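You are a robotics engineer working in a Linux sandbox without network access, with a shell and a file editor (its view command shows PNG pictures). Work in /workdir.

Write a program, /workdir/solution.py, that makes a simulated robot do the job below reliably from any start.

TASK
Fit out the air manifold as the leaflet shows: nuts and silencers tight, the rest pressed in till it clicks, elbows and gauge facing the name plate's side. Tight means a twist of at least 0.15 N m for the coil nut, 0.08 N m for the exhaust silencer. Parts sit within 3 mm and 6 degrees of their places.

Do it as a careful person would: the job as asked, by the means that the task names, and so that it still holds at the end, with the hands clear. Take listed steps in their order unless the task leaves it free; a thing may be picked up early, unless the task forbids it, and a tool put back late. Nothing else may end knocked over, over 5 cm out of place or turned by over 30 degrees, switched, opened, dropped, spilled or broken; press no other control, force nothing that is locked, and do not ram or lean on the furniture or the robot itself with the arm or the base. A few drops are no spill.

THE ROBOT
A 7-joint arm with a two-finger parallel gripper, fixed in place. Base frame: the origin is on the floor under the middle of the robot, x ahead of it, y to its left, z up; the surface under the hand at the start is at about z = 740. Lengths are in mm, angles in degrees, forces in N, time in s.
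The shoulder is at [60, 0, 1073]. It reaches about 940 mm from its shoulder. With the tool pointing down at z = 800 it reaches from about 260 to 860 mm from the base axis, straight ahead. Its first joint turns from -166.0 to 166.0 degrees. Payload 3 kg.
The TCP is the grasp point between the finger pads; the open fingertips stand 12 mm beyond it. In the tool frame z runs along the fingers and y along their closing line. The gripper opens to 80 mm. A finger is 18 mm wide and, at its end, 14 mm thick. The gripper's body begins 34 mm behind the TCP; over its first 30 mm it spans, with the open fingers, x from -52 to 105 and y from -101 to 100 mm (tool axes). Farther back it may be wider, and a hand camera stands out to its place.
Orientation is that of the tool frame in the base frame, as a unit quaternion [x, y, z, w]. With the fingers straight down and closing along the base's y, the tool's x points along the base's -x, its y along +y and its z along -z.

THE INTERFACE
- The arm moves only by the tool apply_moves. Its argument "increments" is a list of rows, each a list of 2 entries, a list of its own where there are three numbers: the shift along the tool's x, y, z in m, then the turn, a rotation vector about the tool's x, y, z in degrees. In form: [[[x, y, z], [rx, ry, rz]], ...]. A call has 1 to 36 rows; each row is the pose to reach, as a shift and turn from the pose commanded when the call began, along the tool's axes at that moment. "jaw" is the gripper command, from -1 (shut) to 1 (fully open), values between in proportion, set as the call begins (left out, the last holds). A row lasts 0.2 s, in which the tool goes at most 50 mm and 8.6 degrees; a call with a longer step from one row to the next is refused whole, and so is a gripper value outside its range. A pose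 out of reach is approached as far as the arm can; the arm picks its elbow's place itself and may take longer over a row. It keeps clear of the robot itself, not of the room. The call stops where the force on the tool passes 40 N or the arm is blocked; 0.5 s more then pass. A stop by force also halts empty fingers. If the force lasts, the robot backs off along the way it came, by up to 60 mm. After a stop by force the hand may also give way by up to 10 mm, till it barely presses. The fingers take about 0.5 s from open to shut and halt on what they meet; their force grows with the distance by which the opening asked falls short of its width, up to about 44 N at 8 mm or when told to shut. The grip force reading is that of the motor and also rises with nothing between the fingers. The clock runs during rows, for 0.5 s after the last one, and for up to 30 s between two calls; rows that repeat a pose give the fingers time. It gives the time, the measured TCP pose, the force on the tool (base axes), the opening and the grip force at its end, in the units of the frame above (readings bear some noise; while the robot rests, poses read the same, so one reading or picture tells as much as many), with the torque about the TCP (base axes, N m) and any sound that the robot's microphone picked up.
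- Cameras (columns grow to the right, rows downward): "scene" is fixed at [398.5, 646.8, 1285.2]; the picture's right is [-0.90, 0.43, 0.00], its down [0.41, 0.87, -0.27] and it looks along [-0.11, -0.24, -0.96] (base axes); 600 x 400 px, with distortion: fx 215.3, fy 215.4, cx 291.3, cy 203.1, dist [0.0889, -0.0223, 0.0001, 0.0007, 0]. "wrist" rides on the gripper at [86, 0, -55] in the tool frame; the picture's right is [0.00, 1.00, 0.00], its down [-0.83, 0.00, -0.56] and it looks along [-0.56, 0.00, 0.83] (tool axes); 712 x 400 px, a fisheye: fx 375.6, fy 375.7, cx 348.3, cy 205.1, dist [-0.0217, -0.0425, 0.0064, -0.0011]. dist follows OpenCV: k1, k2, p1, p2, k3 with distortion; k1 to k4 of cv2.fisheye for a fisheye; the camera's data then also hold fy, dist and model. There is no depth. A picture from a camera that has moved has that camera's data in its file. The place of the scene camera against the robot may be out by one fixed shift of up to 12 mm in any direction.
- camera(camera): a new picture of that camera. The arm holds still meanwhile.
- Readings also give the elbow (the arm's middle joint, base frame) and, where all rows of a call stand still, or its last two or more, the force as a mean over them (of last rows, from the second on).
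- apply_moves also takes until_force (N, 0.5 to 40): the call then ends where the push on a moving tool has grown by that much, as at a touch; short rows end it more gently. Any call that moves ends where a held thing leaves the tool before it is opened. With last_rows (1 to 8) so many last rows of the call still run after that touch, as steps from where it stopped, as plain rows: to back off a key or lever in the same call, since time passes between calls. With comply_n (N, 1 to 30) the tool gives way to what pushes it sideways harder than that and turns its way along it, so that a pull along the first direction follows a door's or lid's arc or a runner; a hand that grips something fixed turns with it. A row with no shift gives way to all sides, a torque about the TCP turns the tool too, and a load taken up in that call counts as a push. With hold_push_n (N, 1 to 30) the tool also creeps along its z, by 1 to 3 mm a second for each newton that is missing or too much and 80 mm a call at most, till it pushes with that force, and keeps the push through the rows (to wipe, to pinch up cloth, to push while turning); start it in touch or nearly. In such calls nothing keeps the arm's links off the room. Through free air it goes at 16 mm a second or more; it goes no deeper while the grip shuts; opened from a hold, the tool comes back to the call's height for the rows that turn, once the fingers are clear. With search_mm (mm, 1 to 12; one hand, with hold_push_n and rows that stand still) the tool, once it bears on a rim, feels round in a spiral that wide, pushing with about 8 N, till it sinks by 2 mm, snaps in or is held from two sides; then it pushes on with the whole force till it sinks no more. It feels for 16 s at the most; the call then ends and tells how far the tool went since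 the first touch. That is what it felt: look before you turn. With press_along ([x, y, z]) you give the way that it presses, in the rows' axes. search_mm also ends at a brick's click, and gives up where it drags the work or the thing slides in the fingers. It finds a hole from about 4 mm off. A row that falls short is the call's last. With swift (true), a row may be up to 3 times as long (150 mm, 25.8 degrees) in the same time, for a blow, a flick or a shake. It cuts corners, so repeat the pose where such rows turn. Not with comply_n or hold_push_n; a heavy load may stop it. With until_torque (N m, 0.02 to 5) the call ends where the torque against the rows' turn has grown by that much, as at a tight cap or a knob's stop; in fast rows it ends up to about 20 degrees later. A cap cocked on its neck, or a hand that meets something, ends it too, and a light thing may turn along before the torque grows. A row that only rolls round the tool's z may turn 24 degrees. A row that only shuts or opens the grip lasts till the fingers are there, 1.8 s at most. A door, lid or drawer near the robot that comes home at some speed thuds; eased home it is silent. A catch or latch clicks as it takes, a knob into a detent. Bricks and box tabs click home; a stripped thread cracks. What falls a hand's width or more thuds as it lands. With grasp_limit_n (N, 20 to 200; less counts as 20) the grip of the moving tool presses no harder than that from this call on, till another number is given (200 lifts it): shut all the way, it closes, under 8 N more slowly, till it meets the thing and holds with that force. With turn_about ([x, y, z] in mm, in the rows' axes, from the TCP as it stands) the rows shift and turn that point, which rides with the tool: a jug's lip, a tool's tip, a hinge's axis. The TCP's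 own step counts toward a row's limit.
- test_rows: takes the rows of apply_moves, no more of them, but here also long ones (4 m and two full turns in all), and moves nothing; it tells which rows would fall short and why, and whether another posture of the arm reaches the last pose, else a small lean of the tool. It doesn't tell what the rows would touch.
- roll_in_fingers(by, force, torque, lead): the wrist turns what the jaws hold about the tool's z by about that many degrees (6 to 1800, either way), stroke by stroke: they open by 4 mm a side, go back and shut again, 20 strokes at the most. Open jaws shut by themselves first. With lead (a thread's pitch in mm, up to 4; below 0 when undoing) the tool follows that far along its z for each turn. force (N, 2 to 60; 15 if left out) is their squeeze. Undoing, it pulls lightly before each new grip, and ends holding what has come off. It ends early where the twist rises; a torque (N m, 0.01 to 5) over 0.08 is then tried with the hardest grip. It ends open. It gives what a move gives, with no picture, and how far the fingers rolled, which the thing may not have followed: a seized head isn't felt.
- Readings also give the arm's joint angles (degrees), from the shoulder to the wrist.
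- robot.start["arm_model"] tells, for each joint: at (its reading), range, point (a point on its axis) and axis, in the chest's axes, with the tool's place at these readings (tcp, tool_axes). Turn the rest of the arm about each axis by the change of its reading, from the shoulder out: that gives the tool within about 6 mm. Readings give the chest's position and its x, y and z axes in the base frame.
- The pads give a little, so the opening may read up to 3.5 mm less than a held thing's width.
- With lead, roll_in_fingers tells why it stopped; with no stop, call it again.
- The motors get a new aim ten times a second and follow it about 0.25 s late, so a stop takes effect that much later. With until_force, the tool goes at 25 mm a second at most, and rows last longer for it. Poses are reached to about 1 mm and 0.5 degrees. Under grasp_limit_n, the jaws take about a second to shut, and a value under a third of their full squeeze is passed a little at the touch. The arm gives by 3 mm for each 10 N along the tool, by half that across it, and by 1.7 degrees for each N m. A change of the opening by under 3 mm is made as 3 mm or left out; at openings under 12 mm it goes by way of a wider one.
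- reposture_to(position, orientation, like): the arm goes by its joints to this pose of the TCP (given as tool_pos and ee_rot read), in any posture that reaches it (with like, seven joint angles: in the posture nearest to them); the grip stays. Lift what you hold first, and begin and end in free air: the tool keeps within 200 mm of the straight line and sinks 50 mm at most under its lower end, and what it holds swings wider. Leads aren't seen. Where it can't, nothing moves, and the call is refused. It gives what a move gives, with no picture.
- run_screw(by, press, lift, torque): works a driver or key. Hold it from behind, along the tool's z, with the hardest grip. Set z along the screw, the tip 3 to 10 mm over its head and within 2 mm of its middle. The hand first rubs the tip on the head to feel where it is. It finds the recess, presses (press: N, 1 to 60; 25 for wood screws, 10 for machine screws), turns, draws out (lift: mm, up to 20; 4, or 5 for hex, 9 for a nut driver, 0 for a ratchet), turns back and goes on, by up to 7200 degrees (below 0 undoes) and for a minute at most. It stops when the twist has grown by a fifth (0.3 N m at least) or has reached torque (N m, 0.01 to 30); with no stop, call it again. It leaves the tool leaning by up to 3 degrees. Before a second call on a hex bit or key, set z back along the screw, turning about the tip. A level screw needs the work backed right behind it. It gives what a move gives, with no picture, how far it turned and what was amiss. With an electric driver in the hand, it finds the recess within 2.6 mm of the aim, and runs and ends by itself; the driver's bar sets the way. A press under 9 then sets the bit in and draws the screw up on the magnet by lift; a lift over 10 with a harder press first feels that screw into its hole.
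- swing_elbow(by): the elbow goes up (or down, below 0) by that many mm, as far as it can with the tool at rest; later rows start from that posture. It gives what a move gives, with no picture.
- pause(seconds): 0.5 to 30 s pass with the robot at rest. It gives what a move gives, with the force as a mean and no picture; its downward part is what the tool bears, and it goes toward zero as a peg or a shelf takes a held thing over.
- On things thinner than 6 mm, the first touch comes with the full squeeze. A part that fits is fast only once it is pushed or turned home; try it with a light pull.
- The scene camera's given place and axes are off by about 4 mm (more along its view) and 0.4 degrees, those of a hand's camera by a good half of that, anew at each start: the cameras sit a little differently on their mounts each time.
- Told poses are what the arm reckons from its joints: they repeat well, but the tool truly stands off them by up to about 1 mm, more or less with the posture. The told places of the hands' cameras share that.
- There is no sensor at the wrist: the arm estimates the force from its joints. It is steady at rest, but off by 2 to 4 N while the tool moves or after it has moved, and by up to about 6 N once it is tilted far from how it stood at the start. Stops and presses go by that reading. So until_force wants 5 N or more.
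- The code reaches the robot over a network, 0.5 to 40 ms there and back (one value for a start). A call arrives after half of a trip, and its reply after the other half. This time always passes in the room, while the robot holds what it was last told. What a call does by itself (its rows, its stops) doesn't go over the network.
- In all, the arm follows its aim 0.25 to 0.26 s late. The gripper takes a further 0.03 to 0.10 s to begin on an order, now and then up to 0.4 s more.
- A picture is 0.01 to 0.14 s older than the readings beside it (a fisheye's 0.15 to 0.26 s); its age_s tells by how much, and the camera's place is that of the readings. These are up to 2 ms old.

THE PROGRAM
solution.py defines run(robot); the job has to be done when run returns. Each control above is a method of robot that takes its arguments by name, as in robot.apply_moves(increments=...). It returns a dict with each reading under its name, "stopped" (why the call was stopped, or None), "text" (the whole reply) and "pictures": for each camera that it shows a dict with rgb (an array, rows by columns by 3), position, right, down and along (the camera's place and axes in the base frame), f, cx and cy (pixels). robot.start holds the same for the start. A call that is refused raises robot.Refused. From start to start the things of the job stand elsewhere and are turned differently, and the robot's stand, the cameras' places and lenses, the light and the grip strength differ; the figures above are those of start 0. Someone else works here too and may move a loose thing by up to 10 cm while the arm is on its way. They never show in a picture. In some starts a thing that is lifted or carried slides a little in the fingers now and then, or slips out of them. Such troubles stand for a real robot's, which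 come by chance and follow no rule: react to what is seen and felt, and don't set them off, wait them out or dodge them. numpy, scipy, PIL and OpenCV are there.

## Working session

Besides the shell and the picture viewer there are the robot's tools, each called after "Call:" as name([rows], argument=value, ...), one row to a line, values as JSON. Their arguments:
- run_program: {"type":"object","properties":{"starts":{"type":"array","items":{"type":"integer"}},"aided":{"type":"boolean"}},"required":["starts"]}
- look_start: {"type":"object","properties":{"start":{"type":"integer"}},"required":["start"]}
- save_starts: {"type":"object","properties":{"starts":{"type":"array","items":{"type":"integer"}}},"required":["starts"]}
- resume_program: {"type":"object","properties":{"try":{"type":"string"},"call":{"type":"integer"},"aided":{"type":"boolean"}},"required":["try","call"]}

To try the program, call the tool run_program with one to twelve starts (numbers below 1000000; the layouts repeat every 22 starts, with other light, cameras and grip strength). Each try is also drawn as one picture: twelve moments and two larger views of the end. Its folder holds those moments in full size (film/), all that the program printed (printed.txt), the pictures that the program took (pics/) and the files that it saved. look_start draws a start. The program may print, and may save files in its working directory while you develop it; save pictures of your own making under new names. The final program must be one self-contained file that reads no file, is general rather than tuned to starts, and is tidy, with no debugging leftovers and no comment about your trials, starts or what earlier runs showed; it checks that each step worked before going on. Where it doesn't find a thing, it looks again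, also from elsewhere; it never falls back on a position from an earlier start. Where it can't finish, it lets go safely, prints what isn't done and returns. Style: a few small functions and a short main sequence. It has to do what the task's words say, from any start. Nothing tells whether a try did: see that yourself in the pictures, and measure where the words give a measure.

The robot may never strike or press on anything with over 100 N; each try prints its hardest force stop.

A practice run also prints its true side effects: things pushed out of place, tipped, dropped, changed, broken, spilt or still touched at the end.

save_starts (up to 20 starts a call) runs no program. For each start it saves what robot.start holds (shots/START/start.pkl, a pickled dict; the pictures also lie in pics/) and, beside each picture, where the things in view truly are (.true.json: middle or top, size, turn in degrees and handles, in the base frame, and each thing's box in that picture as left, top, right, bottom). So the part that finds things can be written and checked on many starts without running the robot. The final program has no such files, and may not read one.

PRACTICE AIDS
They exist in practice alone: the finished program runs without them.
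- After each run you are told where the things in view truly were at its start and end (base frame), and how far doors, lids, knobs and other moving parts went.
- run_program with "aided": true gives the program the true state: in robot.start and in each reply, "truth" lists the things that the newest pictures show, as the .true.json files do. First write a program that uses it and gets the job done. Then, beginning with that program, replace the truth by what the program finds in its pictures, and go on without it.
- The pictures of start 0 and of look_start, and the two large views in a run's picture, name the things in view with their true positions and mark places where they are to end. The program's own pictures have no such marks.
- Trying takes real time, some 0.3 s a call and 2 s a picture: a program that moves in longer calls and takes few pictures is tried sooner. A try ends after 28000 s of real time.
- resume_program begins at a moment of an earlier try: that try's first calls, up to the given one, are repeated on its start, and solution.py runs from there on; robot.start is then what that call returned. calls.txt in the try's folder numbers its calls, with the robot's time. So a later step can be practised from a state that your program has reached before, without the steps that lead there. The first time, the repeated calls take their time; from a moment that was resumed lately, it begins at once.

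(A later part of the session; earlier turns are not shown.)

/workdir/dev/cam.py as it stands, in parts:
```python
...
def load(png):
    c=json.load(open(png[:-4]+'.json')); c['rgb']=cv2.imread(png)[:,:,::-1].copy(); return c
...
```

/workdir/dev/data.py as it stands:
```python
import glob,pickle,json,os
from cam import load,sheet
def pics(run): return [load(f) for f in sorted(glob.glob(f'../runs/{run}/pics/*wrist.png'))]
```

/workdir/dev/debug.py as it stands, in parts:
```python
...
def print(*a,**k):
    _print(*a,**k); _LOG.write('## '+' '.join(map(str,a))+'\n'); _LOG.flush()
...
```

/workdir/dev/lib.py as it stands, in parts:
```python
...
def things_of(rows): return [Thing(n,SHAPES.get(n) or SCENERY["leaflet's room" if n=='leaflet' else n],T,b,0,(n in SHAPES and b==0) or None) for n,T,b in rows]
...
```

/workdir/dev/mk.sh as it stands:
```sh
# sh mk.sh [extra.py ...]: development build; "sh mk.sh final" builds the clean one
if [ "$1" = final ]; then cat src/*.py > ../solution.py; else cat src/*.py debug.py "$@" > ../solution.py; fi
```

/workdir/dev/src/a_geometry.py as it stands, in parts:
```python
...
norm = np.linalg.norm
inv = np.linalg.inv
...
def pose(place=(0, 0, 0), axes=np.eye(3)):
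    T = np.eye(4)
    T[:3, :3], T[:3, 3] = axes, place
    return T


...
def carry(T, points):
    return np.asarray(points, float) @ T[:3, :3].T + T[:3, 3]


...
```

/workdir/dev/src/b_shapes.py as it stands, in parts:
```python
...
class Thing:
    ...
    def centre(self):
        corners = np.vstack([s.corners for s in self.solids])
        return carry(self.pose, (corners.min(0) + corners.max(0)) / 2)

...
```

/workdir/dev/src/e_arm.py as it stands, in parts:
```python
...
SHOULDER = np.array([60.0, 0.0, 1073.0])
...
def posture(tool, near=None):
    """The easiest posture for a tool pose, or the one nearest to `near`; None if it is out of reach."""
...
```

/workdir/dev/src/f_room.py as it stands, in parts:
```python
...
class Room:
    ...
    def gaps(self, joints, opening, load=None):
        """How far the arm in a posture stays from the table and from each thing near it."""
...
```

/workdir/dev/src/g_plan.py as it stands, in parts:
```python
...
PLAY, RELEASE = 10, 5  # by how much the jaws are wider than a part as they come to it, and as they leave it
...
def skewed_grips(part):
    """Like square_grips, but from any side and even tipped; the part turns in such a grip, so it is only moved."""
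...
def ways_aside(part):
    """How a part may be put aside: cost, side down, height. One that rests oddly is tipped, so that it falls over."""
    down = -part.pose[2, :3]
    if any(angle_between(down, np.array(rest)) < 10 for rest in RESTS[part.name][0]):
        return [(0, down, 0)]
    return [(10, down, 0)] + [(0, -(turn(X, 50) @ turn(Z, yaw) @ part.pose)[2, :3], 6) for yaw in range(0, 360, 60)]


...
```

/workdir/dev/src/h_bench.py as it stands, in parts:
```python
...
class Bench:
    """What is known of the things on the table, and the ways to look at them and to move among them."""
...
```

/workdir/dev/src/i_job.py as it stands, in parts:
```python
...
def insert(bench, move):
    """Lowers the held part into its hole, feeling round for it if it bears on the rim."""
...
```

```bash
cd /workdir/dev && sed -n '/^## staged/,$p' ../runs/036_start128/log.txt | grep "MOVE\|Trying\|make_out\|found" | cut -c1-200 | head -50; grep -n "stopped in row.*limit" ../runs/029_start11[26]/log.txt | cut -c1-200
```

```text
## MOVE elbow [601.7 553.7 747. ] -> table [589.6  54.8 747.2] w 30 lean 5 5 cost 11.2 cpu 128
##   make_out elbow [601.7 553.7 740. ] -> ('same', array([ 0.3, -0.1,  0. ,  0. ,  0. , -0.2]))
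## Trying again: the elbow slipped out of the fingers.
##   make_out elbow [599.1  54.5 740.2] -> None
##   found elbow [664.   27.9 747.1] [1. 0. 0.]
## MOVE elbow [664.   27.9 747.1] -> rack [261.6 630.7 760. ] w 30 lean 25 -65 cost 11.5 cpu 145
##   make_out coil [699.7  -2.7 740.2] -> ('same', array([ 0.2, -0.2, -0. , -0. ,  0. ,  0.8]))
##   make_out elbow [664.   27.9 740.2] -> ('same', array([-0.2,  0.5,  0. ,  0. , -0. ,  0.2]))
## MOVE elbow [259.2 637.7 765.4] -> block [471.5 311.9 774.7] w 14 lean 0 0 cost 1.4 cpu 153
##   make_out elbow [259.2 637.7 760.4] -> ('same', array([ 0.5, -0.2,  0.3,  0.4,  0.2, -0.6]))
## MOVE elbow [387.3 512.6 747. ] -> table [589.6  54.8 747.2] w 30 lean 0 0 cost 15.3 cpu 171
##   make_out elbow [387.3 512.6 740. ] -> ('same', array([-0. , -0.5,  0. ,  0. , -0. ,  0. ]))
##   make_out elbow [598.7  54.3 740.2] -> ('elbow', array([598.3,  54.6, 747.2]), array([ 1., -0.,  0.]))
## MOVE elbow [598.3  54.6 747.2] -> rack [255.6 695.1 760.4] w 30 lean 30 -60 cost 10.6 cpu 195
##   make_out elbow [598.3  54.6 740.2] -> ('same', array([ 0.1, -0.1,  0. , -0. ,  0. ,  0.4]))
## MOVE elbow [255.9 703.5 765.8] -> block [493.6 371.9 774.5] w 14 lean 0 0 cost 1.1 cpu 200
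##   make_out gauge [121.8 686.9 740. ] -> ('same', array([-0.3, -1. ,  0. , -0. ,  0. ,  0.3]))
##   make_out elbow [255.9 703.5 760.8] -> ('same', array([-0.3, -0.4,  0.4,  0.6,  0.1, -0.5]))
## MOVE elbow [117.2 538.3 759.1] -> table [121.9 536.1 777.5] w 15.386707324570887 lean 10 -39 cost 6.1 cpu 250
##   make_out elbow [117.2 538.3 740.1] -> None
## Trying again: the elbow does not lie as it did.
##   make_out elbow [119.6 536.7 740.1] -> ('elbow', array([117.3, 538.3, 759.1]), array([-0.,  0., -1.]))
## MOVE elbow [117.3 538.3 759.1] -> table [ 64.8 595.1 777.4] w 15.439641095801878 lean 10 -39 cost 6.3 cpu 298
##   make_out elbow [117.3 538.3 740.1] -> None
## Trying again: the elbow does not lie as it did.
## MOVE elbow [117.2 538.4 759.1] -> table [121.8 536.1 777.5] w 15.33435729223649 lean 0 -49 cost 6.2 cpu 340
##   make_out elbow [117.2 538.4 740.1] -> ('same', array([-1. , -1.5,  0. , -0. , -0. , -4.4]))
##   make_out elbow [119.5 537.  740.1] -> ('elbow', array([127.2, 528.3, 759.1]), array([-0.,  0., -1.]))
## MOVE elbow [127.2 528.3 759.1] -> table [115.9 535.8 776.3] w 16.351684277509904 lean 10 -37 cost 6.8 cpu 443
##   make_out elbow [127.2 528.3 740.1] -> ('same', array([-0.2,  0.1,  0. , -0. ,  0. , -0.4]))
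##   make_out elbow [119.6 536.8 740.1] -> None
##   found elbow [139.8 482.4 747.1] [-1. -0.  0.]
## MOVE elbow [139.8 482.4 747.1] -> rack [384.6 598.6 760. ] w 30 lean 30 -60 cost 11.0 cpu 515
##   make_out elbow [139.8 482.4 740.1] -> ('same', array([-0.1,  0.5,  0. , -0. ,  0. , -0.2]))
## MOVE elbow [387.3 606.2 765.8] -> block [515.9 432.  774. ] w 14 lean 0 0 cost 2.1 cpu 523
##   make_out elbow [387.3 606.2 760.8] -> ('same', array([-0.8, -0.8,  0.2, -0.2,  0. ,  0.2]))
## MOVE cap [229.2 450.  747.1] -> rack [327.3 625.2 760.8] w 14 lean -50 40 cost 8.7 cpu 542
##   make_out cap [229.2 450.  740.1] -> ('same', array([-0. , -0.4, -0. ,  0. ,  0. ,  0.8]))
## MOVE cap [327.1 625.  761.3] -> block [482.5 341.9 774.5] w 14 lean 0 0 cost 4.5 cpu 547
##   make_out cap [327.1 625.  760.4] -> ('same', array([ 1. ,  0.7, -1. , -0.3,  0.3, -3.2]))
## MOVE cap [337.2 483.1 747.1] -> table [119.6 535.7 747.1] w 14.531815473454282 lean 0 0 cost 8.7 cpu 583
##   make_out cap [337.2 483.1 740.1] -> ('same', array([ 0.3, -0.1, -0. , -0. , -0. ,  0.3]))
##   make_out cap [119.4 536.5 740.1] -> ('cap', array([118.4, 537.1, 747.1]), array([-1., -0.,  0.]))
## MOVE cap [118.4 537.1 747.1] -> rack [262.  630.7 760.4] w 14 lean 20 -70 cost 9.7 cpu 608
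##   make_out cap [118.4 537.1 740.1] -> ('same', array([ 0.4, -0.8, -0. ,  0. , -0. ,  0.3]))
## MOVE cap [262.4 630.4 761.4] -> block [504.9 401.6 774.9] w 14 lean 0 0 cost 4.5 cpu 613
##   make_out cap [262.4 630.4 760.4] -> ('same', array([ 0.6,  1.2, -1. ,  1. , -0.2,  1. ]))
## MOVE cap [240.8 529.5 747.1] -> table [119.1 535.8 747.1] w 30.25544120068036 lean 0 0 cost 11.4 cpu 642
##   make_out cap [240.8 529.5 740.1] -> ('same', array([-0.2,  0. , -0. ,  0. , -0. ,  0.4]))
##   make_out cap [119.6 536.9 740.1] -> ('cap', array([119.9, 537.6, 747.1]), array([-1.,  0.,  0.]))
../runs/029_start112/log.txt:1024:830 t2232.9 push<press_home<seat_part [608.4, 54.0, 809.5] F[-2.9, 1.6, 1.3] gap 25.5 q7 6 joints allow a turn about the tool's z of: [150.0, -250.0] | heard: snap | 
../runs/029_start116/log.txt:1024:825 t2207.2 move<grip<take [226.1, 801.3, 760.1] F[0.3, 0.9, 0.7] gap 23.4 q7 -139 joints allow a turn about the tool's z of: [280.0, -80.0] | stops so far: 1, the ha
```

```bash
cd /workdir/dev && sed -i 's/-(turn(X, 50) @ turn(Z, yaw)/-(turn(X, 60) @ turn(Z, yaw)/' src/g_plan.py && python3 t_rests.py 3 | grep "aside\|None"; rm -rf src_037; cp -r src src_037; sh mk.sh
```

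```text
coil [0.0, 5.0, 8.5] ['aside tip 60 (9.3s)', 'aside tip 60 (7.4s)']
nut [1.0, 0.0, 0.0] ['table>block tip 90 (2.6s)', 'aside tip 60 (19.2s)']
plug [0, 7, 8] ['aside tip 60 (10.5s)', 'aside tip 60 (9.1s)']
plug [3, 7, 3] ['aside tip 60 (10.9s)', 'aside tip 60 (8.4s)']
plug [-3, 7, 3] ['aside tip 60 (13.5s)', 'aside tip 60 (17.1s)']
plug [3, 7, -3] ['aside tip 60 (17.5s)', 'aside tip 60 (9.6s)']
plug [-3, 7, -3] ['aside tip 60 (8.4s)', 'aside tip 60 (8.7s)']
elbow [0.0, 0.0, 1.0] ['aside tip 60 (30.4s)', 'aside tip 60 (23.8s)']
cap [0.0, 0.0, 1.0] ['aside tip 60 (25.0s)', 'aside tip 60 (26.6s)']
gauge [5, 0, 15] ['table>rack>block tip 93 (5.9s)', 'aside tip 60 (12.9s)']
```

Call:
run_program(starts=[132,133,134,135,136,137,138,139,140,141,142])

```text
start 132: the program ran to its end; ended at 2689 s after 1006 calls; force stops 0; side effects: none; picture: runs/037_start132/film.png
truly, at the start (base frame, mm): manifold block middle [475.0, 332.0, 777.0], turned -42.0 degrees; solenoid coil middle [819.0, -17.0, 756.0], turned -111.0 degrees; solenoid coil middle [484.0, 164.0, 756.0], turned -170.0 degrees; solenoid coil middle [725.0, -45.0, 756.0], turned -166.0 degrees; coil nut middle [740.0, 363.0, 746.0], turned 96.0 degrees; coil plug middle [885.0, 271.0, 753.0], turned 83.0 degrees; elbow fitting middle [290.0, 440.0, 747.0], turned 149.0 degrees; blanking cap middle [340.0, 722.0, 747.0], turned 71.0 degrees; coil nut middle [616.0, 178.0, 746.0], turned -101.0 degrees; coil plug middle [535.0, 17.0, 753.0], turned -17.0 degrees; elbow fitting middle [301.0, 810.0, 747.0], turned -144.0 degrees; blanking cap middle [162.0, 485.0, 747.0], turned -19.0 degrees; coil nut middle [744.0, 30.0, 746.0], turned 70.0 degrees; coil plug middle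 [570.0, 431.0, 753.0], turned 135.0 degrees; elbow fitting middle [218.0, 395.0, 747.0], turned 91.0 degrees; blanking cap middle [126.0, 445.0, 747.0], turned -77.0 degrees
truly, at the end (base frame, mm): manifold block middle [475.0, 332.0, 777.0], turned -42.0 degrees; solenoid coil middle [447.0, 396.0, 790.0], turned -42.0 degrees; solenoid coil middle [494.0, 353.0, 790.0], turned -42.0 degrees; solenoid coil middle [542.0, 310.0, 790.0], turned -43.0 degrees; coil nut middle [532.0, 299.0, 812.0], turned 146.0 degrees; coil plug middle [507.0, 367.0, 798.0], turned -42.0 degrees; elbow fitting middle [393.0, 360.0, 779.0], turned -42.0 degrees; blanking cap middle [422.0, 344.0, 775.0], turned -170.0 degrees; coil nut middle [484.0, 342.0, 812.0], turned -81.0 degrees; coil plug middle [460.0, 410.0, 797.0], turned -42.0 degrees; elbow fitting middle [487.0, 274.0, 779.0], turned -42.0 degrees; blanking cap middle [469.0, 301.0, 775.0], turned 24.0 degrees; coil nut middle [437.0, 385.0, 812.0], turned -173.0 degrees; coil plug middle [555.0, 324.0, 797.0], turned -42.0 degrees; elbow fitting middle [440.0, 317.0, 779.0], turned -42.0 degrees; blanking cap middle [517.0, 259.0, 775.0], turned 169.0 degrees
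survey 91.4 cpu 89 fix [ 1.1  0.6  0.5 -0.2 -0.  -0. ] parts 18 {}
Trying again: the cap slipped out of the fingers.
The manifold is fitted out.
end t 2688.6 cpu 505 calls 1006

start 133: the program ran to its end; ended at 2669 s after 1023 calls; force stops 0; side effects: none; picture: runs/037_start133/film.png
truly, at the start (base frame, mm): manifold block middle [491.0, 532.0, 777.0], turned -67.0 degrees; solenoid coil middle [621.0, 149.0, 756.0], turned 32.0 degrees; solenoid coil middle [401.0, 358.0, 756.0], turned 106.0 degrees; solenoid coil middle [454.0, 269.0, 756.0], turned 174.0 degrees; coil nut middle [582.0, 51.0, 746.0], turned 160.0 degrees; coil plug middle [665.0, 279.0, 753.0], turned -60.0 degrees; elbow fitting middle [289.0, 538.0, 747.0], turned 35.0 degrees; blanking cap middle [366.0, 712.0, 747.0], turned -44.0 degrees; coil nut middle [379.0, 426.0, 746.0], turned 48.0 degrees; coil plug middle [732.0, 115.0, 753.0], turned -116.0 degrees; elbow fitting middle [348.0, 750.0, 747.0], turned -50.0 degrees; blanking cap middle [171.0, 443.0, 747.0], turned -53.0 degrees; coil nut middle [543.0, 187.0, 746.0], turned 99.0 degrees; coil plug middle [605.0, 336.0, 753.0], turned 39.0 degrees; elbow fitting middle [240.0, 468.0, 747.0], turned 105.0 degrees; blanking cap middle [126.0, 637.0, 747.0], turned -85.0 degrees
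truly, at the end (base frame, mm): manifold block middle [490.0, 532.0, 777.0], turned -67.0 degrees; solenoid coil middle [516.0, 543.0, 790.0], turned -67.0 degrees; solenoid coil middle [541.0, 484.0, 790.0], turned -67.0 degrees; solenoid coil middle [492.0, 602.0, 790.0], turned -67.0 degrees; coil nut middle [478.0, 596.0, 812.0], turned -106.0 degrees; coil plug middle [510.0, 609.0, 798.0], turned -67.0 degrees; elbow fitting middle [427.0, 592.0, 779.0], turned -68.0 degrees; blanking cap middle [496.0, 448.0, 775.0], turned 147.0 degrees; coil nut middle [527.0, 478.0, 812.0], turned 29.0 degrees; coil plug middle [535.0, 551.0, 798.0], turned -67.0 degrees; elbow fitting middle [477.0, 474.0, 779.0], turned -67.0 degrees; blanking cap middle [472.0, 507.0, 775.0], turned 146.0 degrees; coil nut middle [503.0, 537.0, 812.0], turned 177.0 degrees; coil plug middle [559.0, 492.0, 798.0], turned -67.0 degrees; elbow fitting middle [452.0, 533.0, 779.0], turned -68.0 degrees; blanking cap middle [447.0, 566.0, 775.0], turned 147.0 degrees
survey 83.8 cpu 93 fix [ 1.2 -0.2  1.  -0.1  0.2 -0. ] parts 18 {}
Trying again: the coil was not gripped as meant.
Trying again: the elbow does not lie as it did.
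The manifold is fitted out.
end t 2668.8 cpu 482 calls 1022

start 134: the program ran to its end; ended at 2846 s after 1096 calls; force stops 0; side effects: none; picture: runs/037_start134/film.png
truly, at the start (base frame, mm): manifold block middle [565.0, 120.0, 777.0], turned -90.0 degrees; solenoid coil middle [320.0, 65.0, 756.0], turned -126.0 degrees; solenoid coil middle [360.0, -35.0, 756.0], turned -135.0 degrees; solenoid coil middle [420.0, -296.0, 756.0], turned 28.0 degrees; coil nut middle [477.0, 201.0, 746.0], turned 42.0 degrees; coil plug middle [743.0, -154.0, 753.0], turned -57.0 degrees; elbow fitting middle [331.0, 451.0, 747.0], turned -144.0 degrees; blanking cap middle [717.0, 446.0, 747.0], turned 129.0 degrees; coil nut middle [478.0, 141.0, 746.0], turned 112.0 degrees; coil plug middle [400.0, 85.0, 753.0], turned 44.0 degrees; elbow fitting middle [623.0, 316.0, 747.0], turned -129.0 degrees; blanking cap middle [286.0, 261.0, 747.0], turned -65.0 degrees; coil nut middle [663.0, -372.0, 746.0], turned -178.0 degrees; coil plug middle [349.0, -137.0, 753.0], turned -117.0 degrees; elbow fitting middle [690.0, 525.0, 747.0], turned 53.0 degrees; blanking cap middle [406.0, 303.0, 747.0], turned 68.0 degrees
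truly, at the end (base frame, mm): manifold block middle [565.0, 120.0, 777.0], turned -90.0 degrees; solenoid coil middle [594.0, 56.0, 790.0], turned -90.0 degrees; solenoid coil middle [594.0, 184.0, 790.0], turned -90.0 degrees; solenoid coil middle [594.0, 120.0, 790.0], turned -90.0 degrees; coil nut middle [579.0, 120.0, 812.0], turned 163.0 degrees; coil plug middle [614.0, 56.0, 798.0], turned -90.0 degrees; elbow fitting middle [531.0, 200.0, 779.0], turned -90.0 degrees; blanking cap middle [539.0, 40.0, 775.0], turned 127.0 degrees; coil nut middle [579.0, 184.0, 812.0], turned -130.0 degrees; coil plug middle [614.0, 184.0, 798.0], turned -90.0 degrees; elbow fitting middle [531.0, 136.0, 779.0], turned -89.0 degrees; blanking cap middle [539.0, 104.0, 775.0], turned 105.0 degrees; coil nut middle [579.0, 56.0, 812.0], turned -19.0 degrees; coil plug middle [614.0, 120.0, 797.0], turned -90.0 degrees; elbow fitting middle [530.0, 72.0, 779.0], turned -90.0 degrees; blanking cap middle [539.0, 168.0, 775.0], turned 103.0 degrees
survey 167.3 cpu 108 fix [-1.3  0.2  4.1 -0.4  0.3 -0.2] parts 18 {}
Trying again: the silencer did not take its thread.
Trying again: the plug slipped out of the fingers.
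The manifold is fitted out.
end t 2845.8 cpu 540 calls 1097

start 135: the program ran to its end; ended at 2807 s after 1050 calls; force stops 0; side effects: none; picture: runs/037_start135/film.png
truly, at the start (base frame, mm): manifold block middle [413.0, 397.0, 777.0], turned 123.0 degrees; solenoid coil middle [823.0, 310.0, 756.0], turned -72.0 degrees; solenoid coil middle [486.0, 151.0, 756.0], turned 52.0 degrees; solenoid coil middle [780.0, 104.0, 756.0], turned -177.0 degrees; coil nut middle [622.0, 266.0, 746.0], turned 35.0 degrees; coil plug middle [585.0, 473.0, 753.0], turned 145.0 degrees; elbow fitting middle [201.0, 400.0, 747.0], turned 98.0 degrees; blanking cap middle [399.0, 739.0, 747.0], turned -123.0 degrees; coil nut middle [552.0, 234.0, 746.0], turned -103.0 degrees; coil plug middle [852.0, 182.0, 753.0], turned 180.0 degrees; elbow fitting middle [70.0, 559.0, 747.0], turned -1.0 degrees; blanking cap middle [539.0, 522.0, 747.0], turned -177.0 degrees; coil nut middle [641.0, 413.0, 746.0], turned 61.0 degrees; coil plug middle [645.0, 174.0, 753.0], turned 37.0 degrees; elbow fitting middle [388.0, 799.0, 747.0], turned -65.0 degrees; blanking cap middle [145.0, 817.0, 747.0], turned 97.0 degrees
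truly, at the end (base frame, mm): manifold block middle [412.0, 397.0, 777.0], turned 123.0 degrees; solenoid coil middle [423.0, 327.0, 790.0], turned 123.0 degrees; solenoid coil middle [388.0, 381.0, 790.0], turned 123.0 degrees; solenoid coil middle [353.0, 434.0, 790.0], turned 123.0 degrees; coil nut middle [435.0, 336.0, 812.0], turned 142.0 degrees; coil plug middle [407.0, 317.0, 798.0], turned 124.0 degrees; elbow fitting middle [414.0, 456.0, 779.0], turned 124.0 degrees; blanking cap middle [425.0, 424.0, 775.0], turned 154.0 degrees; coil nut middle [400.0, 389.0, 812.0], turned -54.0 degrees; coil plug middle [336.0, 424.0, 798.0], turned 123.0 degrees; elbow fitting middle [484.0, 349.0, 779.0], turned 123.0 degrees; blanking cap middle [389.0, 478.0, 775.0], turned 169.0 degrees; coil nut middle [365.0, 443.0, 812.0], turned 153.0 degrees; coil plug middle [372.0, 370.0, 797.0], turned 123.0 degrees; elbow fitting middle [449.0, 402.0, 779.0], turned 123.0 degrees; blanking cap middle [460.0, 371.0, 775.0], turned 153.0 degrees
survey 91.3 cpu 87 fix [ 2.3  0.1  0.5 -0.1 -0.1 -0.3] parts 18 {}
Trying again: the cap does not lie as it did.
The manifold is fitted out.
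end t 2807.1 cpu 576 calls 1051

start 136: the program ran to its end; ended at 2734 s after 1037 calls; force stops 1, the hardest at 40 N; side effects: none; picture: runs/037_start136/film.png
truly, at the start (base frame, mm): manifold block middle [95.0, 606.0, 777.0], turned -37.0 degrees; solenoid coil middle [563.0, 197.0, 756.0], turned 135.0 degrees; solenoid coil middle [583.0, 340.0, 756.0], turned -43.0 degrees; solenoid coil middle [446.0, 199.0, 756.0], turned 84.0 degrees; coil nut middle [464.0, 472.0, 746.0], turned -177.0 degrees; coil plug middle [539.0, 108.0, 753.0], turned 143.0 degrees; elbow fitting middle [264.0, 611.0, 747.0], turned -8.0 degrees; blanking cap middle [-2.0, 783.0, 747.0], turned 153.0 degrees; coil nut middle [526.0, 241.0, 746.0], turned -48.0 degrees; coil plug middle [473.0, 319.0, 753.0], turned -160.0 degrees; elbow fitting middle [389.0, 722.0, 747.0], turned 158.0 degrees; blanking cap middle [287.0, 833.0, 747.0], turned -99.0 degrees; coil nut middle [497.0, 530.0, 746.0], turned -71.0 degrees; coil plug middle [516.0, 399.0, 753.0], turned -172.0 degrees; elbow fitting middle [344.0, 779.0, 747.0], turned 142.0 degrees; blanking cap middle [375.0, 589.0, 747.0], turned 96.0 degrees
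truly, at the end (base frame, mm): manifold block middle [95.0, 605.0, 777.0], turned -38.0 degrees; solenoid coil middle [62.0, 667.0, 790.0], turned -37.0 degrees; solenoid coil middle [112.0, 628.0, 790.0], turned -37.0 degrees; solenoid coil middle [163.0, 589.0, 790.0], turned -38.0 degrees; coil nut middle [103.0, 616.0, 812.0], turned -103.0 degrees; coil plug middle [175.0, 604.0, 798.0], turned -38.0 degrees; elbow fitting middle [112.0, 548.0, 779.0], turned -38.0 degrees; blanking cap middle [92.0, 574.0, 775.0], turned -20.0 degrees; coil nut middle [52.0, 655.0, 812.0], turned 30.0 degrees; coil plug middle [73.0, 682.0, 797.0], turned -38.0 degrees; elbow fitting middle [11.0, 626.0, 779.0], turned -37.0 degrees; blanking cap middle [142.0, 535.0, 775.0], turned -19.0 degrees; coil nut middle [154.0, 577.0, 812.0], turned -5.0 degrees; coil plug middle [124.0, 643.0, 798.0], turned -38.0 degrees; elbow fitting middle [61.0, 587.0, 779.0], turned -38.0 degrees; blanking cap middle [41.0, 613.0, 775.0], turned -18.0 degrees
survey 95.1 cpu 95 fix [-0.6 -1.2  4.3 -0.4 -0.2 -0.1] parts 18 {}
Trying again: the coil slipped out of the fingers.
The manifold is fitted out.
end t 2733.8 cpu 525 calls 1036

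start 137: the program ran to its end; ended at 3002 s after 1172 calls; force stops 1, the hardest at 40 N; side effects: none; picture: runs/037_start137/film.png
truly, at the start (base frame, mm): manifold block middle [412.0, 484.0, 777.0], turned -134.0 degrees; solenoid coil middle [410.0, 330.0, 756.0], turned -151.0 degrees; solenoid coil middle [427.0, 135.0, 756.0], turned 67.0 degrees; solenoid coil middle [487.0, 391.0, 756.0], turned -157.0 degrees; coil nut middle [336.0, 215.0, 746.0], turned 125.0 degrees; coil plug middle [583.0, 248.0, 753.0], turned -149.0 degrees; elbow fitting middle [377.0, 667.0, 747.0], turned 77.0 degrees; blanking cap middle [341.0, 780.0, 747.0], turned 139.0 degrees; coil nut middle [565.0, 457.0, 746.0], turned -27.0 degrees; coil plug middle [641.0, 412.0, 753.0], turned 83.0 degrees; elbow fitting middle [297.0, 718.0, 747.0], turned -131.0 degrees; blanking cap middle [196.0, 501.0, 747.0], turned -92.0 degrees; coil nut middle [479.0, 185.0, 746.0], turned 44.0 degrees; coil plug middle [534.0, 302.0, 753.0], turned -69.0 degrees; elbow fitting middle [292.0, 529.0, 747.0], turned 16.0 degrees; blanking cap middle [206.0, 331.0, 747.0], turned 77.0 degrees
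truly, at the end (base frame, mm): manifold block middle [410.0, 485.0, 777.0], turned -134.0 degrees; solenoid coil middle [432.0, 466.0, 790.0], turned -133.0 degrees; solenoid coil middle [387.0, 419.0, 790.0], turned -134.0 degrees; solenoid coil middle [476.0, 511.0, 790.0], turned -133.0 degrees; coil nut middle [376.0, 429.0, 812.0], turned 89.0 degrees; coil plug middle [402.0, 406.0, 798.0], turned -134.0 degrees; elbow fitting middle [397.0, 520.0, 779.0], turned -134.0 degrees; blanking cap middle [336.0, 446.0, 775.0], turned -106.0 degrees; coil nut middle [465.0, 522.0, 812.0], turned -126.0 degrees; coil plug middle [490.0, 498.0, 797.0], turned -134.0 degrees; elbow fitting middle [353.0, 474.0, 779.0], turned -134.0 degrees; blanking cap middle [425.0, 538.0, 775.0], turned -113.0 degrees; coil nut middle [421.0, 476.0, 812.0], turned 171.0 degrees; coil plug middle [446.0, 452.0, 798.0], turned -134.0 degrees; elbow fitting middle [441.0, 567.0, 779.0], turned -133.0 degrees; blanking cap middle [381.0, 492.0, 775.0], turned -117.0 degrees
survey 87.1 cpu 98 fix [ 2.2  0.4  0.1 -0.   0.1 -0.4] parts 18 {}
Trying again: the silencer did not take its thread.
Trying again: the nut slipped out of the fingers.
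Trying again: the plug slipped out of the fingers.
Trying again: the plug slipped out of the fingers.
The manifold is fitted out.
end t 3001.5 cpu 599 calls 1173

start 138: the program ran to its end; ended at 2972 s after 1112 calls; force stops 0; side effects: none; picture: runs/037_start138/film.png
truly, at the start (base frame, mm): manifold block middle [473.0, 433.0, 777.0], turned -38.0 degrees; solenoid coil middle [385.0, 126.0, 756.0], turned 6.0 degrees; solenoid coil middle [689.0, 309.0, 756.0], turned -112.0 degrees; solenoid coil middle [665.0, 17.0, 756.0], turned 79.0 degrees; coil nut middle [529.0, 90.0, 746.0], turned 177.0 degrees; coil plug middle [494.0, -2.0, 753.0], turned -58.0 degrees; elbow fitting middle [207.0, 470.0, 747.0], turned -99.0 degrees; blanking cap middle [69.0, 504.0, 747.0], turned -22.0 degrees; coil nut middle [822.0, 316.0, 746.0], turned 67.0 degrees; coil plug middle [386.0, 301.0, 753.0], turned 13.0 degrees; elbow fitting middle [220.0, 806.0, 747.0], turned 97.0 degrees; blanking cap middle [283.0, 440.0, 747.0], turned -143.0 degrees; coil nut middle [463.0, 291.0, 746.0], turned -102.0 degrees; coil plug middle [675.0, 103.0, 753.0], turned -49.0 degrees; elbow fitting middle [403.0, 350.0, 747.0], turned -132.0 degrees; blanking cap middle [229.0, 251.0, 747.0], turned 21.0 degrees
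truly, at the end (base frame, mm): manifold block middle [473.0, 432.0, 777.0], turned -38.0 degrees; solenoid coil middle [442.0, 494.0, 790.0], turned -38.0 degrees; solenoid coil middle [492.0, 455.0, 790.0], turned -39.0 degrees; solenoid coil middle [542.0, 415.0, 790.0], turned -39.0 degrees; coil nut middle [482.0, 443.0, 812.0], turned -59.0 degrees; coil plug middle [504.0, 470.0, 798.0], turned -39.0 degrees; elbow fitting middle [490.0, 375.0, 779.0], turned -38.0 degrees; blanking cap middle [420.0, 441.0, 775.0], turned 150.0 degrees; coil nut middle [532.0, 403.0, 812.0], turned -109.0 degrees; coil plug middle [554.0, 430.0, 798.0], turned -38.0 degrees; elbow fitting middle [440.0, 415.0, 779.0], turned -39.0 degrees; blanking cap middle [520.0, 362.0, 775.0], turned 156.0 degrees; coil nut middle [432.0, 483.0, 812.0], turned 36.0 degrees; coil plug middle [454.0, 510.0, 798.0], turned -38.0 degrees; elbow fitting middle [390.0, 455.0, 779.0], turned -38.0 degrees; blanking cap middle [470.0, 401.0, 775.0], turned 153.0 degrees
survey 177.1 cpu 94 fix [-0.9  0.4  3.6 -0.1  0.1 -0.1] parts 18 {}
Trying again: the silencer slipped out of the fingers.
Trying again: the silencer slipped out of the fingers.
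Trying again: the silencer does not lie as it did.
The manifold is fitted out.
end t 2971.8 cpu 582 calls 1110

start 139: the program ran to its end; ended at 2417 s after 825 calls; force stops 0; side effects: none; picture: runs/037_start139/film.png
truly, at the start (base frame, mm): manifold block middle [675.0, -14.0, 777.0], turned 84.0 degrees; solenoid coil middle [440.0, 18.0, 756.0], turned 82.0 degrees; solenoid coil middle [758.0, -218.0, 756.0], turned -4.0 degrees; solenoid coil middle [505.0, -81.0, 756.0], turned 50.0 degrees; coil nut middle [422.0, -230.0, 746.0], turned 136.0 degrees; coil plug middle [499.0, -229.0, 753.0], turned -35.0 degrees; elbow fitting middle [795.0, 281.0, 747.0], turned 106.0 degrees; blanking cap middle [505.0, 184.0, 747.0], turned -147.0 degrees; coil nut middle [811.0, -259.0, 746.0], turned 112.0 degrees; coil plug middle [583.0, -446.0, 753.0], turned 75.0 degrees; elbow fitting middle [699.0, 347.0, 747.0], turned -94.0 degrees; blanking cap middle [406.0, 234.0, 747.0], turned -2.0 degrees; coil nut middle [779.0, -66.0, 746.0], turned -16.0 degrees; coil plug middle [572.0, -327.0, 753.0], turned -18.0 degrees; elbow fitting middle [536.0, 108.0, 747.0], turned 12.0 degrees; blanking cap middle [399.0, 65.0, 747.0], turned -151.0 degrees
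truly, at the end (base frame, mm): manifold block middle [674.0, -14.0, 777.0], turned 84.0 degrees; solenoid coil middle [653.0, 53.0, 790.0], turned 84.0 degrees; solenoid coil middle [639.0, -75.0, 790.0], turned 84.0 degrees; solenoid coil middle [646.0, -11.0, 790.0], turned 84.0 degrees; coil nut middle [654.0, -76.0, 812.0], turned -112.0 degrees; coil plug middle [626.0, -9.0, 798.0], turned 84.0 degrees; elbow fitting middle [858.0, 250.0, 747.0], turned 110.0 degrees; blanking cap middle [505.0, 184.0, 747.0], turned -147.0 degrees; coil nut middle [660.0, -13.0, 812.0], turned -150.0 degrees; coil plug middle [633.0, 55.0, 798.0], turned 84.0 degrees; elbow fitting middle [707.0, -34.0, 779.0], turned 84.0 degrees; blanking cap middle [406.0, 234.0, 747.0], turned -2.0 degrees; coil nut middle [667.0, 51.0, 812.0], turned 69.0 degrees; coil plug middle [620.0, -73.0, 798.0], turned 84.0 degrees; elbow fitting middle [700.0, -97.0, 779.0], turned 84.0 degrees; blanking cap middle [399.0, 65.0, 747.0], turned -151.0 degrees
survey 98.4 cpu 98 fix [-0.5  0.7  2.3  0.1 -0.   0.1] parts 18 {}
Trying again: the elbow was not gripped as meant.
Trying again: no elbow can be brought to its seat.
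Trying again: no elbow can be brought to its seat.
Trying again: no elbow can be brought to its seat.
Trying again: no elbow can be brought to its seat.
Trying again: no elbow can be brought to its seat.
Trying again: no elbow can be brought to its seat.
Trying again: no elbow can be brought to its seat.
Trying again: no elbow can be brought to its seat.
Trying again: no elbow can be brought to its seat.
Trying again: no elbow can be brought to its seat.
Trying again: no elbow can be brought to its seat.
Trying again: no elbow can be brought to its seat.
Stopped: the elbow could not be fitted. Still to be fitted: elbow, cap, cap, cap, gauge.
end t 2417.1 cpu 599 calls 826

start 140: the program ran to its end; ended at 3062 s after 1136 calls; force stops 0; side effects: none; picture: runs/037_start140/film.png
truly, at the start (base frame, mm): manifold block middle [330.0, 383.0, 777.0], turned 136.0 degrees; solenoid coil middle [798.0, 163.0, 756.0], turned -154.0 degrees; solenoid coil middle [755.0, 403.0, 756.0], turned 36.0 degrees; solenoid coil middle [483.0, 431.0, 756.0], turned 153.0 degrees; coil nut middle [609.0, 427.0, 746.0], turned -19.0 degrees; coil plug middle [612.0, 330.0, 753.0], turned -41.0 degrees; elbow fitting middle [213.0, 750.0, 747.0], turned 84.0 degrees; blanking cap middle [362.0, 624.0, 747.0], turned -28.0 degrees; coil nut middle [544.0, 291.0, 746.0], turned -72.0 degrees; coil plug middle [622.0, 523.0, 753.0], turned 29.0 degrees; elbow fitting middle [47.0, 650.0, 747.0], turned -111.0 degrees; blanking cap middle [394.0, 741.0, 747.0], turned -72.0 degrees; coil nut middle [458.0, 159.0, 746.0], turned -18.0 degrees; coil plug middle [471.0, 513.0, 753.0], turned -27.0 degrees; elbow fitting middle [21.0, 591.0, 747.0],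 turned -129.0 degrees; pressure gauge middle [138.0, 417.0, 750.0], turned 83.0 degrees
truly, at the end (base frame, mm): manifold block middle [329.0, 381.0, 777.0], turned 136.0 degrees; solenoid coil middle [263.0, 405.0, 790.0], turned 136.0 degrees; solenoid coil middle [355.0, 316.0, 790.0], turned 136.0 degrees; solenoid coil middle [309.0, 360.0, 790.0], turned 136.0 degrees; coil nut middle [319.0, 371.0, 812.0], turned 35.0 degrees; coil plug middle [341.0, 302.0, 798.0], turned 136.0 degrees; elbow fitting middle [410.0, 350.0, 779.0], turned 136.0 degrees; blanking cap middle [381.0, 366.0, 775.0], turned -26.0 degrees; coil nut middle [365.0, 326.0, 812.0], turned 64.0 degrees; coil plug middle [249.0, 390.0, 798.0], turned 136.0 degrees; elbow fitting middle [318.0, 439.0, 779.0], turned 137.0 degrees; blanking cap middle [335.0, 411.0, 775.0], turned -26.0 degrees; coil nut middle [273.0, 415.0, 812.0], turned 70.0 degrees; coil plug middle [295.0, 346.0, 798.0], turned 136.0 degrees; elbow fitting middle [364.0, 394.0, 779.0], turned 136.0 degrees; blanking cap middle [290.0, 455.0, 775.0], turned -14.0 degrees
survey 95.9 cpu 91 fix [ 0.5 -1.8  1.9 -0.2  0.1  0.2] parts 18 {}
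Trying again: the silencer slipped out of the fingers.
Trying again: the silencer does not lie as it did.
Trying again: the silencer did not take its thread.
Trying again: the plug slipped out of the fingers.
The manifold is fitted out.
end t 3061.9 cpu 672 calls 1137

start 141: the program ran to its end; ended at 3035 s after 1125 calls; force stops 0; side effects: none; picture: runs/037_start141/film.png
truly, at the start (base frame, mm): manifold block middle [453.0, 541.0, 777.0], turned -57.0 degrees; solenoid coil middle [493.0, 330.0, 756.0], turned 20.0 degrees; solenoid coil middle [727.0, 349.0, 756.0], turned -89.0 degrees; solenoid coil middle [512.0, 117.0, 756.0], turned -19.0 degrees; coil nut middle [516.0, 258.0, 746.0], turned -54.0 degrees; coil plug middle [412.0, 276.0, 753.0], turned 43.0 degrees; elbow fitting middle [346.0, 461.0, 747.0], turned 81.0 degrees; blanking cap middle [85.0, 488.0, 747.0], turned -101.0 degrees; coil nut middle [418.0, 400.0, 746.0], turned -96.0 degrees; coil plug middle [619.0, 225.0, 753.0], turned 124.0 degrees; elbow fitting middle [-23.0, 799.0, 747.0], turned 33.0 degrees; blanking cap middle [258.0, 543.0, 747.0], turned 109.0 degrees; coil nut middle [622.0, 429.0, 746.0], turned -117.0 degrees; coil plug middle [633.0, 142.0, 753.0], turned 143.0 degrees; elbow fitting middle [29.0, 545.0, 747.0], turned -93.0 degrees; blanking cap middle [338.0, 820.0, 747.0], turned -130.0 degrees
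truly, at the end (base frame, mm): manifold block middle [452.0, 540.0, 777.0], turned -58.0 degrees; solenoid coil middle [442.0, 610.0, 790.0], turned -58.0 degrees; solenoid coil middle [476.0, 555.0, 790.0], turned -58.0 degrees; solenoid coil middle [511.0, 501.0, 790.0], turned -58.0 degrees; coil nut middle [464.0, 547.0, 812.0], turned 69.0 degrees; coil plug middle [527.0, 511.0, 798.0], turned -58.0 degrees; elbow fitting middle [449.0, 481.0, 779.0], turned -56.0 degrees; blanking cap middle [404.0, 566.0, 775.0], turned -39.0 degrees; coil nut middle [429.0, 601.0, 812.0], turned 8.0 degrees; coil plug middle [459.0, 620.0, 797.0], turned -58.0 degrees; elbow fitting middle [414.0, 535.0, 779.0], turned -58.0 degrees; blanking cap middle [438.0, 512.0, 775.0], turned 140.0 degrees; coil nut middle [498.0, 493.0, 812.0], turned 15.0 degrees; coil plug middle [493.0, 566.0, 797.0], turned -58.0 degrees; elbow fitting middle [380.0, 589.0, 779.0], turned -58.0 degrees; blanking cap middle [472.0, 458.0, 775.0], turned 178.0 degrees
survey 92.6 cpu 83 fix [ 0.3  2.   4.7  0.  -0.1 -0.1] parts 18 {}
Trying again: the coil slipped out of the fingers.
Trying again: the gauge slipped out of the fingers.
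Trying again: the gauge does not lie as it did.
Trying again: the gauge does not lie as it did.
The manifold is fitted out.
end t 3034.5 cpu 698 calls 1124

start 142: the program ran to its end; ended at 2871 s after 1065 calls; force stops 0; side effects: none; picture: runs/037_start142/film.png
truly, at the start (base frame, mm): manifold block middle [326.0, 353.0, 777.0], turned -50.0 degrees; solenoid coil middle [481.0, 514.0, 756.0], turned -146.0 degrees; solenoid coil middle [618.0, 480.0, 756.0], turned 67.0 degrees; solenoid coil middle [509.0, 239.0, 756.0], turned -18.0 degrees; coil nut middle [519.0, 572.0, 746.0], turned 2.0 degrees; coil plug middle [697.0, 196.0, 753.0], turned 13.0 degrees; elbow fitting middle [402.0, 735.0, 747.0], turned -49.0 degrees; blanking cap middle [192.0, 558.0, 747.0], turned -7.0 degrees; coil nut middle [600.0, 194.0, 746.0], turned -126.0 degrees; coil plug middle [833.0, 243.0, 753.0], turned 91.0 degrees; elbow fitting middle [42.0, 752.0, 747.0], turned -156.0 degrees; blanking cap middle [355.0, 470.0, 747.0], turned -114.0 degrees; coil nut middle [479.0, 381.0, 746.0], turned -166.0 degrees; coil plug middle [826.0, 399.0, 753.0], turned 36.0 degrees; elbow fitting middle [422.0, 599.0, 747.0], turned -6.0 degrees; blanking cap middle [474.0, 666.0, 747.0], turned -128.0 degrees
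truly, at the end (base frame, mm): manifold block middle [325.0, 352.0, 777.0], turned -50.0 degrees; solenoid coil middle [348.0, 371.0, 790.0], turned -49.0 degrees; solenoid coil middle [306.0, 420.0, 790.0], turned -49.0 degrees; solenoid coil middle [389.0, 323.0, 790.0], turned -49.0 degrees; coil nut middle [295.0, 410.0, 812.0], turned 89.0 degrees; coil plug middle [363.0, 384.0, 798.0], turned -49.0 degrees; elbow fitting middle [248.0, 391.0, 779.0], turned -50.0 degrees; blanking cap middle [316.0, 323.0, 775.0], turned -38.0 degrees; coil nut middle [336.0, 361.0, 812.0], turned -6.0 degrees; coil plug middle [321.0, 433.0, 798.0], turned -50.0 degrees; elbow fitting middle [331.0, 294.0, 779.0], turned -50.0 degrees; blanking cap middle [274.0, 372.0, 775.0], turned 165.0 degrees; coil nut middle [378.0, 313.0, 812.0], turned 171.0 degrees; coil plug middle [404.0, 335.0, 798.0], turned -50.0 degrees; elbow fitting middle [289.0, 342.0, 779.0], turned -50.0 degrees; blanking cap middle [357.0, 274.0, 775.0], turned 169.0 degrees
survey 81.2 cpu 86 fix [ 0.6  2.4  5.2 -0.1  0.3  0.1] parts 18 {}
Trying again: the silencer slipped out of the fingers.
Trying again: the silencer does not lie as it did.
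Trying again: the plug slipped out of the fingers.
The manifold is fitted out.
end t 2871.5 cpu 586 calls 1066
```

```bash
cd /workdir/dev && grep -n "MOVE elbow" ../runs/037_start139/log.txt; n=$(grep -n "was not gripped" ../runs/037_start139/log.txt | head -1 | cut -d: -f1); sed -n "$((n-16)),$((n+10))p" ../runs/037_start139/log.txt | sed 's/joints allow[^|]*//' | cut -c1-220; cat > /tmp/t8.py <<'E'
import sys; sys.path.insert(0,'/workdir/dev')
from lib import *
st=pickle.load(open('../runs/037_start139/final.pkl','rb'))
sc=things_of(st['scenery']); L=things_of(st['loose']); F=things_of(st['fitted'])
b=Bench(None); b.scenery={t.name:t for t in sc}; b.loose=L; b.fitted=F
p=[p for p in L if p.name=='elbow'][0]
print(p.centre(),p.pose[2,:3],p.blur,'dist',norm(p.centre()-SHOULDER))
for t in sc: print(t.name,carry(inv(t.pose),p.centre()))
room=b.room(p); R=[]
for T,c,_,w in skewed_grips(p):
    q=posture(T)
    if q is not None: g=room.gaps(q,w+PLAY); R.append((g.min(),g.argmin(),w,T[:3,2].round(2).tolist(),T[:3,1].round(2).tolist()))
print(len(R)); [print(r) for r in sorted(R,reverse=True)[:8]]
E
python3 /tmp/t8.py
```

```text
820:## MOVE elbow [535.5 108.4 747.1] -> table [436.3 348.2 747.3] w 30 lean -5 -5 cost 11.1 cpu 289
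841:## MOVE elbow [436.4 338.7 747.3] -> rack [580.8 409.8 760. ] w 30 lean 25 -65 cost 11.5 cpu 309
864:## MOVE elbow [586.4 415.9 765.5] -> block [692.3 -96.3 774.2] w 14 lean 0 0 cost 1.3 cpu 313
902:## MOVE elbow [795.2 280.5 747.1] -> table [436.2 448.2 747.4] w 30 lean -30 -30 cost 11.4 cpu 337
923:## MOVE elbow [699.3 347.8 747.2] -> table [507.9  54.5 747.1] w 30.644523964152597 lean 0 0 cost 10.1 cpu 420
944:## MOVE elbow [516.4  58.3 747.1] -> table [525.7  58.5 747.1] w 30 lean 0 0 cost 11.3 cpu 448
965:## MOVE elbow [516.3  58.9 747.1] -> rack [580.8 410.3 760.5] w 30 lean 25 -65 cost 12.1 cpu 467
989:## MOVE elbow [587.6 414.  765.2] -> block [698.3 -32.5 774.5] w 14 lean 0 0 cost 2.1 cpu 472
##   presence seat_part elbow [0.58, 0.93]
726 t2110.8 move<go_straight<travel [695.0, -97.1, 850.1] F[1.7, -0.1, -1.1] gap 19.1 q7 -4 
727 t2112.2 move<grip<travel [694.6, -96.9, 850.3] F[1.0, 0.3, 0.3] gap 80.0 q7 -4 
728 t2114.8 reposture<<genexpr><swing [763.9, 306.6, 852.4] F[2.2, -2.0, 0.2] gap 80.0 q7 -82 
729 t2115.8 _picture<look<look_down_at [763.9, 306.3, 852.4] F[2.2, -2.1, 0.2] gap 80.0 q7 -82 
## picture 730 look_down_at
## MOVE elbow [795.2 280.5 747.1] -> table [436.2 448.2 747.4] w 30 lean -30 -30 cost 11.4 cpu 337
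731 t2128.0 move<grip<travel [763.9, 306.3, 852.4] F[2.2, -2.1, 0.2] gap 69.9 q7 -82 
732 t2130.7 reposture<<genexpr><swing [804.3, 283.1, 831.5] F[0.8, -0.4, -0.3] gap 69.9 q7 -165 
733 t2131.8 _picture<look<take [804.2, 283.3, 831.6] F[0.7, -0.3, -0.3] gap 69.9 q7 -165 
## picture 734 take
##   make_out elbow [795.2 280.5 740.1] -> ('same', array([-0.1,  0.2,  0. , -0. , -0. ,  0.2]))
735 t2134.5 move<take<take [804.2, 283.3, 831.6] F[0.7, -0.3, -0.3] gap 39.9 q7 -165 
736 t2138.0 move<take<take [804.3, 282.9, 757.0] F[0.0, -0.4, -0.2] gap 39.9 q7 -164 
737 t2139.0 move<grip<take [804.2, 283.0, 756.9] F[-0.1, -0.3, -0.5] gap 0.0 q7 -164 
738 t2139.9 move<grip<take [804.2, 282.9, 756.9] F[-0.1, -0.3, -0.5] gap 39.9 q7 -164 
## Trying again: the elbow was not gripped as meant.
739 t2149.4 move<go_straight<travel [803.8, 283.0, 837.8] F[1.3, -0.4, -3.3] gap 39.9 q7 -165 
740 t2150.6 move<grip<travel [803.7, 283.5, 837.6] F[0.8, -0.3, -3.6] gap 80.0 q7 -165 
741 t2153.3 reposture<<genexpr><swing [764.2, 306.1, 852.3] F[-0.5, -1.7, -2.1] gap 80.0 q7 -82 
742 t2154.3 _picture<look<look_down_at [764.2, 306.0, 852.1] F[-0.5, -1.7, -2.2] gap 80.0 q7 -82 
## picture 743 look_down_at
##   make_out elbow [795.1 280.7 740.1] -> None
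##   found elbow [857.7 250.4 747.1] [1. 0. 0.]
744 t2185.6 reposture<<genexpr><swing [678.9, 382.1, 852.6] F[2.2, -1.6, 0.6] gap 80.0 q7 -62 
745 t2186.6 _picture<look<look_down_at [679.0, 382.1, 852.6] F[1.9, -1.7, 0.5] gap 80.0 q7 -62 
## picture 746 look_down_at
[858.9 249.9 747.1] [ 1.  0. -0.] 218.91159535079103 dist 898.3179593314678
table [-230.7  172.9    7. ]
leaflet [-237.1   43.9    7. ]
block [ 281.7 -156.   -27.6]
rack [ 75.5 244.  -13.2]
plug rack [ 530.3 -173.8   -9.3]
1083
(np.float64(-10.839829630477539), np.int64(0), np.float64(43.07422283043959), [0.53, -0.45, -0.72], [-0.81, -0.53, -0.26])
(np.float64(-10.90869745203733), np.int64(1), np.float64(42.9817356860908), [0.35, -0.19, -0.92], [0.81, 0.55, 0.2])
(np.float64(-11.649422061264204), np.int64(1), np.float64(42.9817356860908), [0.35, -0.19, -0.92], [0.81, 0.55, 0.2])
(np.float64(-11.977217169013073), np.int64(1), np.float64(43.07422283043959), [0.57, -0.56, -0.6], [-0.79, -0.57, -0.22])
(np.float64(-11.97721716901333), np.int64(1), np.float64(43.07422283043959), [0.57, -0.56, -0.6], [-0.79, -0.57, -0.22])
(np.float64(-12.361060500035506), np.int64(1), np.float64(42.9817356860908), [0.42, -0.32, -0.85], [0.8, 0.58, 0.18])
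(np.float64(-12.361060500035734), np.int64(1), np.float64(42.9817356860908), [0.42, -0.32, -0.85], [0.8, 0.58, 0.18])
(np.float64(-12.979586623500495), np.int64(0), np.float64(43.07422283043959), [0.48, -0.32, -0.81], [-0.82, -0.48, -0.3])
```

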